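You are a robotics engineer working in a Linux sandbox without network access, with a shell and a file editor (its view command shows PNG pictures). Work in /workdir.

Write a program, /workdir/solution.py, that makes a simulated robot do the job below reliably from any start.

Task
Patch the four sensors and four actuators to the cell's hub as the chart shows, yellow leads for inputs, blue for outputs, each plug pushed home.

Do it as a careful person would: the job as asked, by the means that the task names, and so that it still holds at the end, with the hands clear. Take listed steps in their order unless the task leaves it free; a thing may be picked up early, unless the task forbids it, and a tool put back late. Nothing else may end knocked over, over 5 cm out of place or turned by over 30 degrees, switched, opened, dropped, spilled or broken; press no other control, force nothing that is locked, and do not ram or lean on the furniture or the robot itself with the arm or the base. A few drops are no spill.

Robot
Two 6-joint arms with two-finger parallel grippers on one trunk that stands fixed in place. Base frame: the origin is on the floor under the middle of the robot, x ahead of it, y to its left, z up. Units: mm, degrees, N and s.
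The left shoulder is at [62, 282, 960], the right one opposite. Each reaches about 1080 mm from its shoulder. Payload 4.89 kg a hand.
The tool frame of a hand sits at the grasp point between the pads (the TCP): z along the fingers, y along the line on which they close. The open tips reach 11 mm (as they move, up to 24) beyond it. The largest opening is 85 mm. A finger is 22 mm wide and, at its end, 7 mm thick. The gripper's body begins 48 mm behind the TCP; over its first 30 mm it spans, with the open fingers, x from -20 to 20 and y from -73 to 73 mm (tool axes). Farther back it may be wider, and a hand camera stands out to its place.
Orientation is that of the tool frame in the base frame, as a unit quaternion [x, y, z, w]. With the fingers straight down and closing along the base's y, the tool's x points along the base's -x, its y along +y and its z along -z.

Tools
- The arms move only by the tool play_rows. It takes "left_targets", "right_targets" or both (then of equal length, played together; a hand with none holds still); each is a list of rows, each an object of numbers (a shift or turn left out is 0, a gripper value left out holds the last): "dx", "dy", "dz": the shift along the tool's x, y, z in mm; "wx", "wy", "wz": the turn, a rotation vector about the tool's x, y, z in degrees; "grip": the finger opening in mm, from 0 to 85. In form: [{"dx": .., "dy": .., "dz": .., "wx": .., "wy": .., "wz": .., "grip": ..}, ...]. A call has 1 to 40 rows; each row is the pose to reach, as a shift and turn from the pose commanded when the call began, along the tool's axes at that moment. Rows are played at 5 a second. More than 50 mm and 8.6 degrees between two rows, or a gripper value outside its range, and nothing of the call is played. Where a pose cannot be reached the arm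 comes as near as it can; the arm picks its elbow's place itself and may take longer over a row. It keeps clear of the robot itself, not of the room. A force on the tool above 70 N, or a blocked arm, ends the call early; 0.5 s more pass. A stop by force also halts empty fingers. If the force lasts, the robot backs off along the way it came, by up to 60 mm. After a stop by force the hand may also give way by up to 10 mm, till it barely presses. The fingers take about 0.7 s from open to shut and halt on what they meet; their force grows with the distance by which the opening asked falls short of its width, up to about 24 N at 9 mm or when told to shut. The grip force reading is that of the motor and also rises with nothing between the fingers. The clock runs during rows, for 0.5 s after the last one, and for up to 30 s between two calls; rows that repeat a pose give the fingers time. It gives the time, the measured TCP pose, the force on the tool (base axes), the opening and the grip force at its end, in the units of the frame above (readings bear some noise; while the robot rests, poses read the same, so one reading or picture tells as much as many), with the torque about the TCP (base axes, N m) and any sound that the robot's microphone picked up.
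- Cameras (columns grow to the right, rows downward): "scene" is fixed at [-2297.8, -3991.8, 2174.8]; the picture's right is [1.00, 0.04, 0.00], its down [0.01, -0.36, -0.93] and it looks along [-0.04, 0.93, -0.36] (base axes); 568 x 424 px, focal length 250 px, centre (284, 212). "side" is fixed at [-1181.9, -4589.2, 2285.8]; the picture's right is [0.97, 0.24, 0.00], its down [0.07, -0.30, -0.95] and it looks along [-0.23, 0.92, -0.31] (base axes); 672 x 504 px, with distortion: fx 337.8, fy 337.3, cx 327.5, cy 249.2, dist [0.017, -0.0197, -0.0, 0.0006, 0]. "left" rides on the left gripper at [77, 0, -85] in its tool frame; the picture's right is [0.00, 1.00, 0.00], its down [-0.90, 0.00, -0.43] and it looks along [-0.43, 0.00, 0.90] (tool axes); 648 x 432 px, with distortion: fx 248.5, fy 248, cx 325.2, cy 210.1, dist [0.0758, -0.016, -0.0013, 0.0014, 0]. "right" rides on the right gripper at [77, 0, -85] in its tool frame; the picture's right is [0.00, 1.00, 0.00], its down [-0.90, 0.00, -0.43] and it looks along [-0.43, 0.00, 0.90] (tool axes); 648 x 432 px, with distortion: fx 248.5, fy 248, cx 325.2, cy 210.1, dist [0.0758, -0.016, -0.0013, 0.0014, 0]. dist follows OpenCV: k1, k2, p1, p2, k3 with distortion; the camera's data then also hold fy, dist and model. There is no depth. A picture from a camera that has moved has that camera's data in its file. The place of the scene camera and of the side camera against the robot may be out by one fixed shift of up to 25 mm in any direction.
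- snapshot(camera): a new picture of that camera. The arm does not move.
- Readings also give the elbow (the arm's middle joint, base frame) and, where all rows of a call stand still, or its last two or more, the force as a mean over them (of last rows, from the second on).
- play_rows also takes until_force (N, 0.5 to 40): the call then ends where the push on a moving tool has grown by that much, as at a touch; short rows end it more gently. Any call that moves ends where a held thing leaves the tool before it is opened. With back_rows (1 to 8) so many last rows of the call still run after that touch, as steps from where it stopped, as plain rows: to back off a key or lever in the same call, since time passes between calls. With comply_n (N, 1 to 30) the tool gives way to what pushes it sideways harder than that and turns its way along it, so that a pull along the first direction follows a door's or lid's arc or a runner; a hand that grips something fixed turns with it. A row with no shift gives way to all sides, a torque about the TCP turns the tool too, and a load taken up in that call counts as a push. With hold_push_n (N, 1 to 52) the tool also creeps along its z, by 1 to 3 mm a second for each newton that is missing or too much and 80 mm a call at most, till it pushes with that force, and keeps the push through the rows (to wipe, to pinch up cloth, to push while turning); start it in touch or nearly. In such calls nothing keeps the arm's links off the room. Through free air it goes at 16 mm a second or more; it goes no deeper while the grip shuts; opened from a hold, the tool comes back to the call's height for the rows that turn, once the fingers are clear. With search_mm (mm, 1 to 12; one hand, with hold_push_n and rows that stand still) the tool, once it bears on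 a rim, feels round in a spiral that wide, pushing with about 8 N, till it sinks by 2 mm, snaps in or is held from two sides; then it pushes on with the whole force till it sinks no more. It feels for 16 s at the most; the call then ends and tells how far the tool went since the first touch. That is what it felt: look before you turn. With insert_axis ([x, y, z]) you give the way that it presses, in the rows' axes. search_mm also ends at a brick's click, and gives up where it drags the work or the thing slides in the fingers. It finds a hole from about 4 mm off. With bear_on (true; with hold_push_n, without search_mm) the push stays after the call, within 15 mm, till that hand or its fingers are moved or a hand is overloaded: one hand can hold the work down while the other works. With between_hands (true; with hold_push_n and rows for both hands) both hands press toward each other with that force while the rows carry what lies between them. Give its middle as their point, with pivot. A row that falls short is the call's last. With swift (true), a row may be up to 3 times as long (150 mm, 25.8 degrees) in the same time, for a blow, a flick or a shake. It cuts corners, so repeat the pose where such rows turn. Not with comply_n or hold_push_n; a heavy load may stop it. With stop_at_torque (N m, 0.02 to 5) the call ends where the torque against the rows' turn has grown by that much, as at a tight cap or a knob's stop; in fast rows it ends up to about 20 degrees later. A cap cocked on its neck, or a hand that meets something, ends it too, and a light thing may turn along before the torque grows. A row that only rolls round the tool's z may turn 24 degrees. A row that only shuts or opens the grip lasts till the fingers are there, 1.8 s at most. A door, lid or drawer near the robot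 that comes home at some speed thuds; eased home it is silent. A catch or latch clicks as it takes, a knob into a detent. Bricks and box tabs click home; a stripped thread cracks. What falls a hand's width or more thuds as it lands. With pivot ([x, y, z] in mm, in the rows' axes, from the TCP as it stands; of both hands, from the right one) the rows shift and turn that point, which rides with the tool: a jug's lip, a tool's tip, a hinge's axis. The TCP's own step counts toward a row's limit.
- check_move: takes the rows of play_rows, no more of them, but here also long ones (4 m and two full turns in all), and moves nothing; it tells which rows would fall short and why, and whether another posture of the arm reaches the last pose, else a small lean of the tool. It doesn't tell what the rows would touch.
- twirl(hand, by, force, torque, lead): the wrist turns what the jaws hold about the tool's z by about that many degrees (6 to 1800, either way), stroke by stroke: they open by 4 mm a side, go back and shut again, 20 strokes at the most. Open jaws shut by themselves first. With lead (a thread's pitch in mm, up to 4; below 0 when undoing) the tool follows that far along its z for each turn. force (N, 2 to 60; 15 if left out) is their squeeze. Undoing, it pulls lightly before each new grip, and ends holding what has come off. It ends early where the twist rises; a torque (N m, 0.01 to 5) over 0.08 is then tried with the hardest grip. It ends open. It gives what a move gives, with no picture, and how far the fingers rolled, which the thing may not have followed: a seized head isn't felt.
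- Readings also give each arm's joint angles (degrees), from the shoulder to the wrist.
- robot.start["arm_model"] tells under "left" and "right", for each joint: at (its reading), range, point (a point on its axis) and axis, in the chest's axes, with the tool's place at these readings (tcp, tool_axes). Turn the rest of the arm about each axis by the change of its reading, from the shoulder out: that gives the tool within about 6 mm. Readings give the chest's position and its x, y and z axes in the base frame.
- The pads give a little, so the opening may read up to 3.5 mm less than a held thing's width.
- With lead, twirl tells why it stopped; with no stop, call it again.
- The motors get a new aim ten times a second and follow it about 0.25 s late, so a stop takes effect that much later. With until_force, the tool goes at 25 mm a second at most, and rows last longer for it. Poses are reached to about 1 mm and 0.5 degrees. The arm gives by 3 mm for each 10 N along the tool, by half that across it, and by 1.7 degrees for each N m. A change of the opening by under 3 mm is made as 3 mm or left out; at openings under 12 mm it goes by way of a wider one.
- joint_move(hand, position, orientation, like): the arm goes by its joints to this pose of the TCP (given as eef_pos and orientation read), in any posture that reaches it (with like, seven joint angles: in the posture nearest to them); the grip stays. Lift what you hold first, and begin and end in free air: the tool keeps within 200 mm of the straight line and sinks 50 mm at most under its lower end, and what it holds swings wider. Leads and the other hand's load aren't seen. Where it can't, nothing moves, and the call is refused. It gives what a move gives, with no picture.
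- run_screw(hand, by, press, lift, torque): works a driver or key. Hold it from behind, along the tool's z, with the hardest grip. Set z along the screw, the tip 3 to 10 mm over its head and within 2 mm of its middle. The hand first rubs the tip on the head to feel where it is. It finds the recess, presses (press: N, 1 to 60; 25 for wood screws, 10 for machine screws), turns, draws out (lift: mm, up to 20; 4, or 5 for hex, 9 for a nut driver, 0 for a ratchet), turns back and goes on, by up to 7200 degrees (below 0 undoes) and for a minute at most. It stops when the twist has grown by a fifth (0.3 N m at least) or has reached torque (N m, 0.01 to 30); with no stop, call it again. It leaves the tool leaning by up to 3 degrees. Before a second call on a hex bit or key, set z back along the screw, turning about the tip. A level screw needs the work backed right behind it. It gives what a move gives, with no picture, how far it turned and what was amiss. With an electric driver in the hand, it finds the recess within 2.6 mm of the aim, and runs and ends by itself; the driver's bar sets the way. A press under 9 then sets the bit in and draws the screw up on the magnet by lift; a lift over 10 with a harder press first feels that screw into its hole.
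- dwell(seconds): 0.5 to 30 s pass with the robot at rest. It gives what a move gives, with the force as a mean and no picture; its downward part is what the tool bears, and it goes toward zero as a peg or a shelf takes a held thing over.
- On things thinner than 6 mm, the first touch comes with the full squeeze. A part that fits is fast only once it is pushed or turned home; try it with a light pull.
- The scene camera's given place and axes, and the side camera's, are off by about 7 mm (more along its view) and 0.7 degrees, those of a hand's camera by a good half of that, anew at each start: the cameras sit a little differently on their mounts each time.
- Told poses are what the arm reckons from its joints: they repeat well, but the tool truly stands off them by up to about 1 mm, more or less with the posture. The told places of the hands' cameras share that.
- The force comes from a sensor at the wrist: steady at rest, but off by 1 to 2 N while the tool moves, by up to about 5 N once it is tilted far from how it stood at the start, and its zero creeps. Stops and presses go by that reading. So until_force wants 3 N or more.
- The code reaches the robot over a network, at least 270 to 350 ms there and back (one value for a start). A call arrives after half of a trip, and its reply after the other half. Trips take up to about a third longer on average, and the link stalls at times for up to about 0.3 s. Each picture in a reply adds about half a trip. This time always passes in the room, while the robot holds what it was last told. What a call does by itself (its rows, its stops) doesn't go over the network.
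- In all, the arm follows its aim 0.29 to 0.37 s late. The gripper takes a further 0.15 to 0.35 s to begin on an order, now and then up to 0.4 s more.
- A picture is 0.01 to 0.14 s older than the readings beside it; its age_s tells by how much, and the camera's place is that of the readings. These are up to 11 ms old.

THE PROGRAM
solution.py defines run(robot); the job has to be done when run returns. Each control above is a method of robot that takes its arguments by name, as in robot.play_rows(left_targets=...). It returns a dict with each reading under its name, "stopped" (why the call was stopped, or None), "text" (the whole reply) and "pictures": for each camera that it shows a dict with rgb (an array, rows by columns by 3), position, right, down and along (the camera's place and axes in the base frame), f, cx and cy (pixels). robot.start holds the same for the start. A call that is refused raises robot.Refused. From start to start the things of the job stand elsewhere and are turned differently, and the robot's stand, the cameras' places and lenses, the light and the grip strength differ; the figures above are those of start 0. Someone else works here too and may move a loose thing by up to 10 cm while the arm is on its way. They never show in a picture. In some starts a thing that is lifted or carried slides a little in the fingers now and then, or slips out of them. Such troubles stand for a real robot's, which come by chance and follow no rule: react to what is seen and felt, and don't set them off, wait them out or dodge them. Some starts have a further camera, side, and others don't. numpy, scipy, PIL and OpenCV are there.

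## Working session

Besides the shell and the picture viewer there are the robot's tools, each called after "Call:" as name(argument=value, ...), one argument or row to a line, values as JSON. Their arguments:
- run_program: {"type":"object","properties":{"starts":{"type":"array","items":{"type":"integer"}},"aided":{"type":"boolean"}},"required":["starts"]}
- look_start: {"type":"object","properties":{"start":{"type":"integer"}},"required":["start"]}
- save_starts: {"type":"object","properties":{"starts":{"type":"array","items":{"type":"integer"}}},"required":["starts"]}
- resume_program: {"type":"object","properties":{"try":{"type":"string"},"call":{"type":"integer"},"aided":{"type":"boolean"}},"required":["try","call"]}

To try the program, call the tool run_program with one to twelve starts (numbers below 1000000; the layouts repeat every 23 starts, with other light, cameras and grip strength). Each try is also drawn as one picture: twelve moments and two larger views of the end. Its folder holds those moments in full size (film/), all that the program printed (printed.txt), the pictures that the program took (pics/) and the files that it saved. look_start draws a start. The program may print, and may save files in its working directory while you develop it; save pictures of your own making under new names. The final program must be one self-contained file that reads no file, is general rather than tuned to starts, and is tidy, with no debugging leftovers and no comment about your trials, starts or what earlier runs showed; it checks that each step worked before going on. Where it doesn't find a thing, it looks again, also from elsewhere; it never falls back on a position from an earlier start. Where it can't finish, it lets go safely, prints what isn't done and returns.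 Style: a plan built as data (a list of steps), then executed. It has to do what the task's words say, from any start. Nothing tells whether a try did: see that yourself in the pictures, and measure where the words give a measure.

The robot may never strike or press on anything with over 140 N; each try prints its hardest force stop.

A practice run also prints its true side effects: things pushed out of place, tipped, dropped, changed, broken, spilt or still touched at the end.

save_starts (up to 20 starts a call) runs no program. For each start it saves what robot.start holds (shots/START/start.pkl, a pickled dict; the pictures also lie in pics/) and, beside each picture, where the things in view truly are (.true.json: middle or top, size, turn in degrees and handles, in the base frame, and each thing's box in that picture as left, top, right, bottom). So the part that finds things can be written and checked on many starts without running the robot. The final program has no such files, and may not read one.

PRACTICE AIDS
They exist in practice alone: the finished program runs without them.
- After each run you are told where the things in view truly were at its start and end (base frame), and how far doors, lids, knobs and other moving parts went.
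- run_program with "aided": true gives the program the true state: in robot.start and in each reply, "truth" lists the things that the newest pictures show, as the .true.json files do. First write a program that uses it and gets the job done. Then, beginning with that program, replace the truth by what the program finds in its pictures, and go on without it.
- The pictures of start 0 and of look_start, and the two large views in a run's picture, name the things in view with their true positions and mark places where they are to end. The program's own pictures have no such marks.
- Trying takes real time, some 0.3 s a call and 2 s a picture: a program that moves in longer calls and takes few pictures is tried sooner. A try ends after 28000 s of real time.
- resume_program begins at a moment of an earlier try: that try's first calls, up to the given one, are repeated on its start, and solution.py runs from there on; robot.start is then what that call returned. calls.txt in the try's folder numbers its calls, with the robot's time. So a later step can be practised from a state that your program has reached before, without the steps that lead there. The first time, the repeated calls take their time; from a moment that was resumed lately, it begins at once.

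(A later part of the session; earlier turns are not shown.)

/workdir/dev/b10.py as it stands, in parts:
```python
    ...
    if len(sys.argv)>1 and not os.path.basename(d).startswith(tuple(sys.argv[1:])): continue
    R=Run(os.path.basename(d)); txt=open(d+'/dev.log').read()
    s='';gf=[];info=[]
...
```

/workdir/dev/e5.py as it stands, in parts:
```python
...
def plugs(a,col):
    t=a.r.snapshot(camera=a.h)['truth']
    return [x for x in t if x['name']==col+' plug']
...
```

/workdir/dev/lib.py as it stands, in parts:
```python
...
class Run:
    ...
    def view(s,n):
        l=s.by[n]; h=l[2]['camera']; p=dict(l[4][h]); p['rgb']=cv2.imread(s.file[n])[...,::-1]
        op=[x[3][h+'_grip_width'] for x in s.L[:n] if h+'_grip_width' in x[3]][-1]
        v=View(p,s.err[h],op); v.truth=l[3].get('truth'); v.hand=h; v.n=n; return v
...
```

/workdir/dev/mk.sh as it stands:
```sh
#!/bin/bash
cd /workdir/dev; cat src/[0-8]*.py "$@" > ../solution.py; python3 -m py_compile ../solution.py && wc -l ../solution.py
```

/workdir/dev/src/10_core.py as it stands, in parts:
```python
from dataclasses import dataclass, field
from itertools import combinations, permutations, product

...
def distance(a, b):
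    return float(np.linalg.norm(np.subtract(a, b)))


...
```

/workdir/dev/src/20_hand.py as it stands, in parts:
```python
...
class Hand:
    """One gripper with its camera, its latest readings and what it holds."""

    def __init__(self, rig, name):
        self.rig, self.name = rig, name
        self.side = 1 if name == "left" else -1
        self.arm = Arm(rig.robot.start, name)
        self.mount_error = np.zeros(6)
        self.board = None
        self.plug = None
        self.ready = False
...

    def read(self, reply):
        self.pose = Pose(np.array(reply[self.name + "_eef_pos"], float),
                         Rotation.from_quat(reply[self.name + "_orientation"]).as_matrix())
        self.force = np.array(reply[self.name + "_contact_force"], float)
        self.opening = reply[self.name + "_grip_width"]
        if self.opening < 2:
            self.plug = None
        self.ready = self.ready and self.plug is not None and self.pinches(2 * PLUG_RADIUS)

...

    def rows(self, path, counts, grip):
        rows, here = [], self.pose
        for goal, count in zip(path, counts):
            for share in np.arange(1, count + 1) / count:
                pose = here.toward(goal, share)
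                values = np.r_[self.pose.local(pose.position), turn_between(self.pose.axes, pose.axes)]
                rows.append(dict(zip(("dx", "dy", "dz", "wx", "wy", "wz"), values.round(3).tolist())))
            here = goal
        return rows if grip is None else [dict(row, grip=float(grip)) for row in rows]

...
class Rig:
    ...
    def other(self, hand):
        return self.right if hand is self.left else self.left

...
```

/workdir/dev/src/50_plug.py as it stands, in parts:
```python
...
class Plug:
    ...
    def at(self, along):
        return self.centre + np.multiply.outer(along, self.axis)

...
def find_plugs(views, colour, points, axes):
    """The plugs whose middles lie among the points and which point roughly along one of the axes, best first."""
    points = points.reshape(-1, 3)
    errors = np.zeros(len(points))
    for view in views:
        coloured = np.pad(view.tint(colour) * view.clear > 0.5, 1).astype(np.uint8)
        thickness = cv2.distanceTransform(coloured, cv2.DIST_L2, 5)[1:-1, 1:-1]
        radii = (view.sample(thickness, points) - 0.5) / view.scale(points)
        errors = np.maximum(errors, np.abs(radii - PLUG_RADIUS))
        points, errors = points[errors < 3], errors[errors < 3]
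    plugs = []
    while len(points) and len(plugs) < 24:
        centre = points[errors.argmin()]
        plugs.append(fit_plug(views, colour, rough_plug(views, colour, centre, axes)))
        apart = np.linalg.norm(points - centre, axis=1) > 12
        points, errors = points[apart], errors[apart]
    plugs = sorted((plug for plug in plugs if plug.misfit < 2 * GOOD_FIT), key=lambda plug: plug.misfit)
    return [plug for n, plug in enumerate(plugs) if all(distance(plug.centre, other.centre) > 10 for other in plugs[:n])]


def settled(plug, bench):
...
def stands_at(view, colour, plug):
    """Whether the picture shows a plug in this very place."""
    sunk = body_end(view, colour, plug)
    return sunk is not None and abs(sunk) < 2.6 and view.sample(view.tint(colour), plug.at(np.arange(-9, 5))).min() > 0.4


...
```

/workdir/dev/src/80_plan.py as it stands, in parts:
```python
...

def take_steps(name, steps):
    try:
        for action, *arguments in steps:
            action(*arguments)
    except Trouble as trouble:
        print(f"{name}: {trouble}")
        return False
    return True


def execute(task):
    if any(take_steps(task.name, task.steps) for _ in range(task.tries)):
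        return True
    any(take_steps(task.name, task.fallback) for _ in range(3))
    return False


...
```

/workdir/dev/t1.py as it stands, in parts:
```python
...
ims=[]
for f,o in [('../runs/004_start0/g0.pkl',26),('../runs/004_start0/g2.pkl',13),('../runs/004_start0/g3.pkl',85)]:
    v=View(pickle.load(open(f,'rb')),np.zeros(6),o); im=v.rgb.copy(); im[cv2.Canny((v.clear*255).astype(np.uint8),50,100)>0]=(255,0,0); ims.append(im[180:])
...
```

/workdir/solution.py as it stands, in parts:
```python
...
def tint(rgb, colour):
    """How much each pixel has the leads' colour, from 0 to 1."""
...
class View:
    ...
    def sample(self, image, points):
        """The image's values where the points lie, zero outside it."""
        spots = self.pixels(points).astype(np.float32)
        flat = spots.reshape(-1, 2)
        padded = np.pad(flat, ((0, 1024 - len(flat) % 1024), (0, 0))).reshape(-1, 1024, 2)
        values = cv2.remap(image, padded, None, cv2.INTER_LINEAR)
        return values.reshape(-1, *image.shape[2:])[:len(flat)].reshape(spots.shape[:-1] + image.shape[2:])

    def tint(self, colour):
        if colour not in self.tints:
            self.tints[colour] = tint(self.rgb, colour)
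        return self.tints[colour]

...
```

View /workdir/view/v.png

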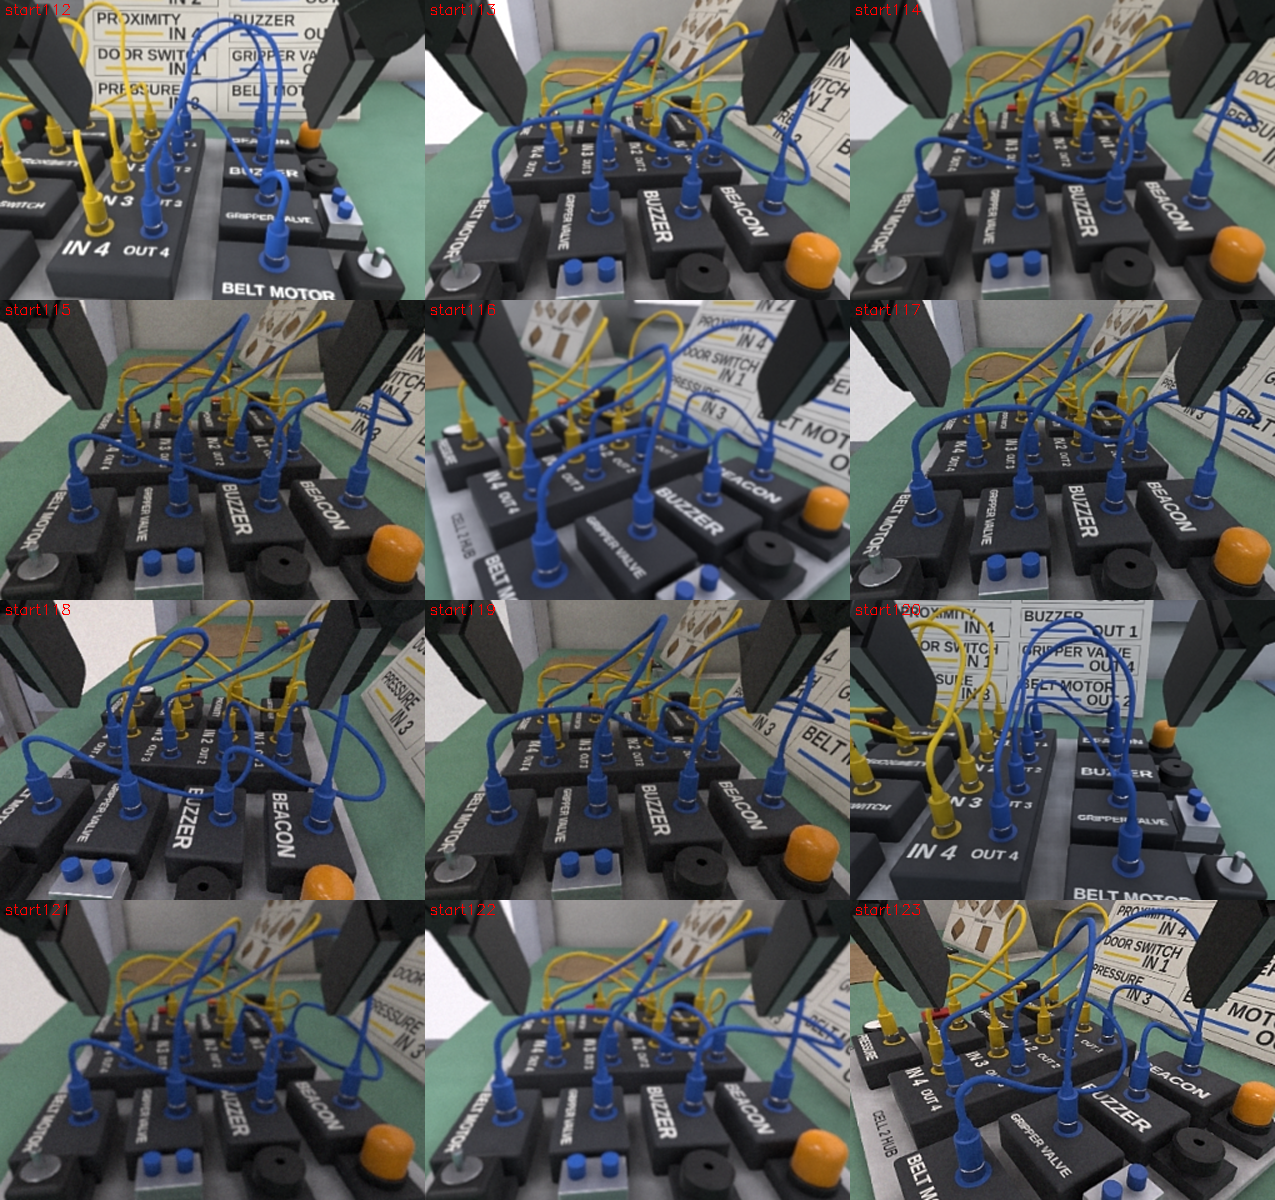

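```bash
cd /workdir/dev; ls ../runs | cut -c1-3 | uniq -c | tr '\n' ' '; echo; for b in 012 013 014 015 018 022; do echo "batch $b fault=$(grep -l FAULT ../runs/${b}_*/dev.log 2>/dev/null | wc -l)"; grep -E "left the tool|slip|no longer lies" ../runs/${b}_*/dev.log | sed -E 's/^..\/runs\///; s/\/dev.log//' | cut -c1-170 | head -12; done; echo; grep -h "body_end" ../runs/022_*/dev.log | awk '{print $NF}' | python3 -c "
import sys,numpy as np
v=[l.strip() for l in sys.stdin]; n=sum(x=='None' for x in v); v=np.array([float(x) for x in v if x!='None']); print(n,len(v),np.histogram(v,np.arange(-8,9)))"
```

```text
      1 003       1 004       1 005       1 006       1 007      12 008       2 009      10 010       1 011       6 012       2 013       8 014       8 015       3 016       4 017      12 018       4 019       3 020       3 021      12 022 
batch 012 fault=0
012_start7:[294 612]     play_rows [] stopped in row 6 (left hand): the held thing left the tool head pan, tilt: [-13.9, 37.6] | heard: thud ('left', [725.1, 113.5, 1121.
012_start7:[294 612] TROUBLE hang a move was stopped: stopped in row 6 (left hand): the held thing left the tool; the commanded pose is now the measured one
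012_start7:[294 612] == TASK patch PRESSURE to IN 3 False patch PRESSURE to IN 3: a move was stopped: stopped in row 6 (left hand): the held thing left the tool; the comm
batch 013 fault=2
013_start8:[45 87] == TASK patch DOOR SWITCH to IN 1 False patch DOOR SWITCH to IN 1: the lead slipped out of the fingers
013_start9:[45 89] == TASK patch DOOR SWITCH to IN 1 False patch DOOR SWITCH to IN 1: the lead slipped out of the fingers
013_start9:[525 1088] == TASK patch PROXIMITY to IN 4 False patch PROXIMITY to IN 4: the lead slipped out of the fingers
batch 014 fault=0
014_start11:[374 748]     play_rows [] stopped in row 1 (left hand): the held thing left the tool heard: thud ('left', [715.4, 408.8, 1008.7], [-0.5, -1.2, -1.0], 0.0)
014_start11:[374 748] TROUBLE hang a move was stopped: stopped in row 1 (left hand): the held thing left the tool; the commanded pose is now the measured one
014_start11:[374 748] == TASK patch PROXIMITY to IN 4 False patch PROXIMITY to IN 4: a move was stopped: stopped in row 1 (left hand): the held thing left the tool; the c
batch 015 fault=0
batch 018 fault=0
batch 022 fault=0

67 803 (array([  4,   1,   0,   1,   0,   2,  63, 260, 424,  23,   3,   1,   1,
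         0,   0,   0]), array([-8, -7, -6, -5, -4, -3, -2, -1,  0,  1,  2,  3,  4,  5,  6,  7,  8]))
```

```bash
cd /workdir/dev; awk 'length>120 {print FILENAME": "FNR": "length}' src/*.py; cat src/[0-8]*.py > /tmp/all.py; python3 -m pyflakes /tmp/all.py 2>&1 | head; python3 -m pycodestyle --max-line-length=120 /tmp/all.py 2>&1 | head; python3 - <<'E'
import ast,re,collections
s=open('/tmp/all.py').read(); t=ast.parse(s)
words=collections.Counter(re.findall(r'\w+',s))
for n in ast.walk(t):
    if isinstance(n,(ast.FunctionDef,ast.ClassDef)) and words[n.name]<2: print('unused def',n.name)
    if isinstance(n,ast.Name) and isinstance(n.ctx,ast.Store) and words[n.id]<2: print('unused name',n.id)
    if isinstance(n,ast.Attribute) and isinstance(n.ctx,ast.Store):
        if not any(isinstance(m,ast.Attribute) and isinstance(m.ctx,ast.Load) and m.attr==n.attr for m in ast.walk(t)): print('unread attr',n.attr)
    if isinstance(n,ast.FunctionDef):
        body=ast.get_source_segment(s,n); w=collections.Counter(re.findall(r'\w+',body))
        for a in n.args.args:
            if w[a.arg]<2 and a.arg!='self': print('unused arg',n.name,a.arg)
        if not ast.get_docstring(n) and n.end_lineno-n.lineno>5: print('nodoc',n.name,n.end_lineno-n.lineno)
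E
cat faults.py f1.py | head -90
```

```text
src/50_plug.py: 133: 121
src/50_plug.py: 171: 121
python3.13: No module named pyflakes
python3.13: No module named pycodestyle
nodoc take_steps 7
nodoc run 7
nodoc __init__ 9
nodoc __init__ 8
nodoc read 7
nodoc rows 8
nodoc __init__ 11
nodoc __init__ 12
nodoc __init__ 6
unread attr force

_F = {'lead': -1, 'done': set()}
def _drop(hand):
    _log('FAULT drop', hand.name)
    hand.rig.play({hand: [{'grip': 30.0}] * 4}); hand.rig.wait(1.0); hand.rig.play({hand: [{'grip': 0.0}] * 4})
def _once(k):
    if FAULTS.get(_F['lead']) == k and _F['lead'] not in _F['done']:
        _F['done'].add(_F['lead']); _log('FAULT', k); return True
def _hook(name, before=None, after=None):
    f = getattr(Job, name)
    def g(self, *a):
        if before: before(self, *a)
        r = f(self, *a)
        if after: after(self, *a)
        return r
    setattr(Job, name, g)
def _b_unplug(j, jacks): _F['lead'] = 2 * (int(jacks[0][-1]) - 1) + (jacks[0][0] == 'O')
def _a_hang(j, holder, spot):
    if _F['lead'] in _F['done']: return
    if holder.holds_flat() and _once('drop_flat'): _drop(holder)
    elif not holder.holds_flat() and _once('drop_upright'): _drop(holder)
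    elif not holder.holds_flat() and _once('lay'): j.lay_down(); raise Trouble('laid')
    elif not holder.holds_flat() and _once('lay_across'): j.lay_down(); raise Trouble('laid')
def _b_hang(j, holder, spot):
    if len(j.holders()) == 2 and _once('drop_handover'): _drop(holder); raise Trouble('dropped')
def _b_plug(j, jack):
    h = j.hand_for(jack); port = jack.startswith(('IN', 'OUT'))
    if port and _once('port_slid'): h.ready = False
    if port and _once('port_drop'): _drop(h)
    if port and _once('dev_drop_early'): _drop(j.rig.other(h))
    if port and _once('both_drop'): _drop(h); _drop(j.rig.other(h))
    if not port and _once('dev_slid'): h.ready = False
    if not port and _once('dev_drop'): _drop(h)
_hook('unplug', before=_b_unplug); _hook('hang', before=_b_hang, after=_a_hang); _hook('plug_in', before=_b_plug)
FAULTS={0:'lay_across',1:'drop_handover',2:'port_drop',3:'both_drop',4:'dev_drop_early',5:'port_drop',6:'port_slid',7:'drop_upright'}
```

```bash
cd /workdir/dev; cp -r src src_022; python3 - <<'E'
def sub(p, a, b):
    s=open(p).read(); assert s.count(a)==1, (p,a,s.count(a)); open(p,'w').write(s.replace(a,b))
sub('src/10_core.py','from dataclasses import dataclass, field\n','''"""Patches four sensors and four actuators to the cell's hub, as the chart shows.

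The hands' cameras find the board and read the chart. Then, lead by lead: one hand lifts a lead from the bench, the
other takes the hanging plug upright, they change roles for the second plug, and both plugs are pushed home till they
snap in. Lengths are in mm, angles in degrees and forces in N. The plan is at the end of the file.
"""
from dataclasses import dataclass, field
''')
sub('src/20_hand.py','''        self.force = np.array(reply[self.name + "_contact_force"], float)
''','')
sub('src/20_hand.py','''    def read(self, reply):
''','''    def read(self, reply):
        """Takes the hand's readings from a reply; the opening shows whether the plug is still there."""
''')
sub('src/20_hand.py','''    def rows(self, path, counts, grip):
''','''    def rows(self, path, counts, grip):
        """The rows that lead through the path's poses, with so many of them for each leg."""
''')
sub('src/20_hand.py','''    """One gripper with its camera, its latest readings and what it holds."""
''','''    """One gripper with its camera and its latest readings.

    board is the board as this hand sees it. plug is what it holds, in the tool's frame; ready tells that this is
    held upright, fit to be pushed home, and slid how far it has moved along itself in the fingers."""
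''')
sub('src/50_plug.py','''    return [plug for n, plug in enumerate(plugs) if all(distance(plug.centre, other.centre) > 10 for other in plugs[:n])]
''','''    return [plug for n, plug in enumerate(plugs)
            if all(distance(plug.centre, better.centre) > 10 for better in plugs[:n])]
''')
sub('src/50_plug.py','''    return sunk is not None and abs(sunk) < 2.6 and view.sample(view.tint(colour), plug.at(np.arange(-9, 5))).min() > 0.4
''','''    body = view.sample(view.tint(colour), plug.at(np.arange(-9, 5)))
    return sunk is not None and abs(sunk) < 2.6 and body.min() > 0.4
''')
sub('src/80_plan.py','''def take_steps(name, steps):
''','''def take_steps(name, steps):
    """Takes the steps in their order, and tells whether all of them worked."""
''')
sub('src/80_plan.py','''def execute(task):
''','''def execute(task):
    """Tries the task till it works, else falls back; tells whether it worked."""
''')
E
./mk.sh; grep -nE "^$" ../solution.py | awk -F: '{if($1==p+1)c++; else c=1; if(c>2)print "3 blanks at",$1; p=$1}'; grep -n -B3 "^# ------------" ../solution.py | grep -vE "^[0-9]+-$|^--" | cut -c1-90
```

```text
1452 ../solution.py
3 blanks at 499
23-    """A step didn't work."""
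26:# ---------------------------------------------------------------- geometry
111-        return Pose(self.position + share * (other.position - self.position),
112-                    turn(share * roll * UP) @ self.axes @ turn(share * tilt))
114:# ---------------------------------------------------------------- the robot
316-            raise Trouble("a move fell short")
317-        return not reply["stopped"]
319:# ---------------------------------------------------------------- pictures
393-    return Pose.placing(CAMERA_MOUNT.position, camera_place, axes)
396:# ---------------------------------------------------------------- the board
500:# ---------------------------------------------------------------- the chart
604-    return wiring
607:# ---------------------------------------------------------------- plugs
811-    return Plug(plug.centre + shift, axis * np.sign(axis @ plug.axis), plug.misfit)
814:# ---------------------------------------------------------------- grasps
924-    return None
927:# ---------------------------------------------------------------- the job
1393-        self.park(*self.rig.hands)
1396:# ---------------------------------------------------------------- the plan
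```

```bash
cd /workdir/dev; python3 - <<'E'
import glob
for i,p in enumerate(sorted(glob.glob('src/[0-8]*.py'))):
    s=open(p).read().strip('\n')+'\n'
    open(p,'w').write(('\n\n' if i else '')+s)
E
./mk.sh devlog.py
```

```text
1537 ../solution.py
```

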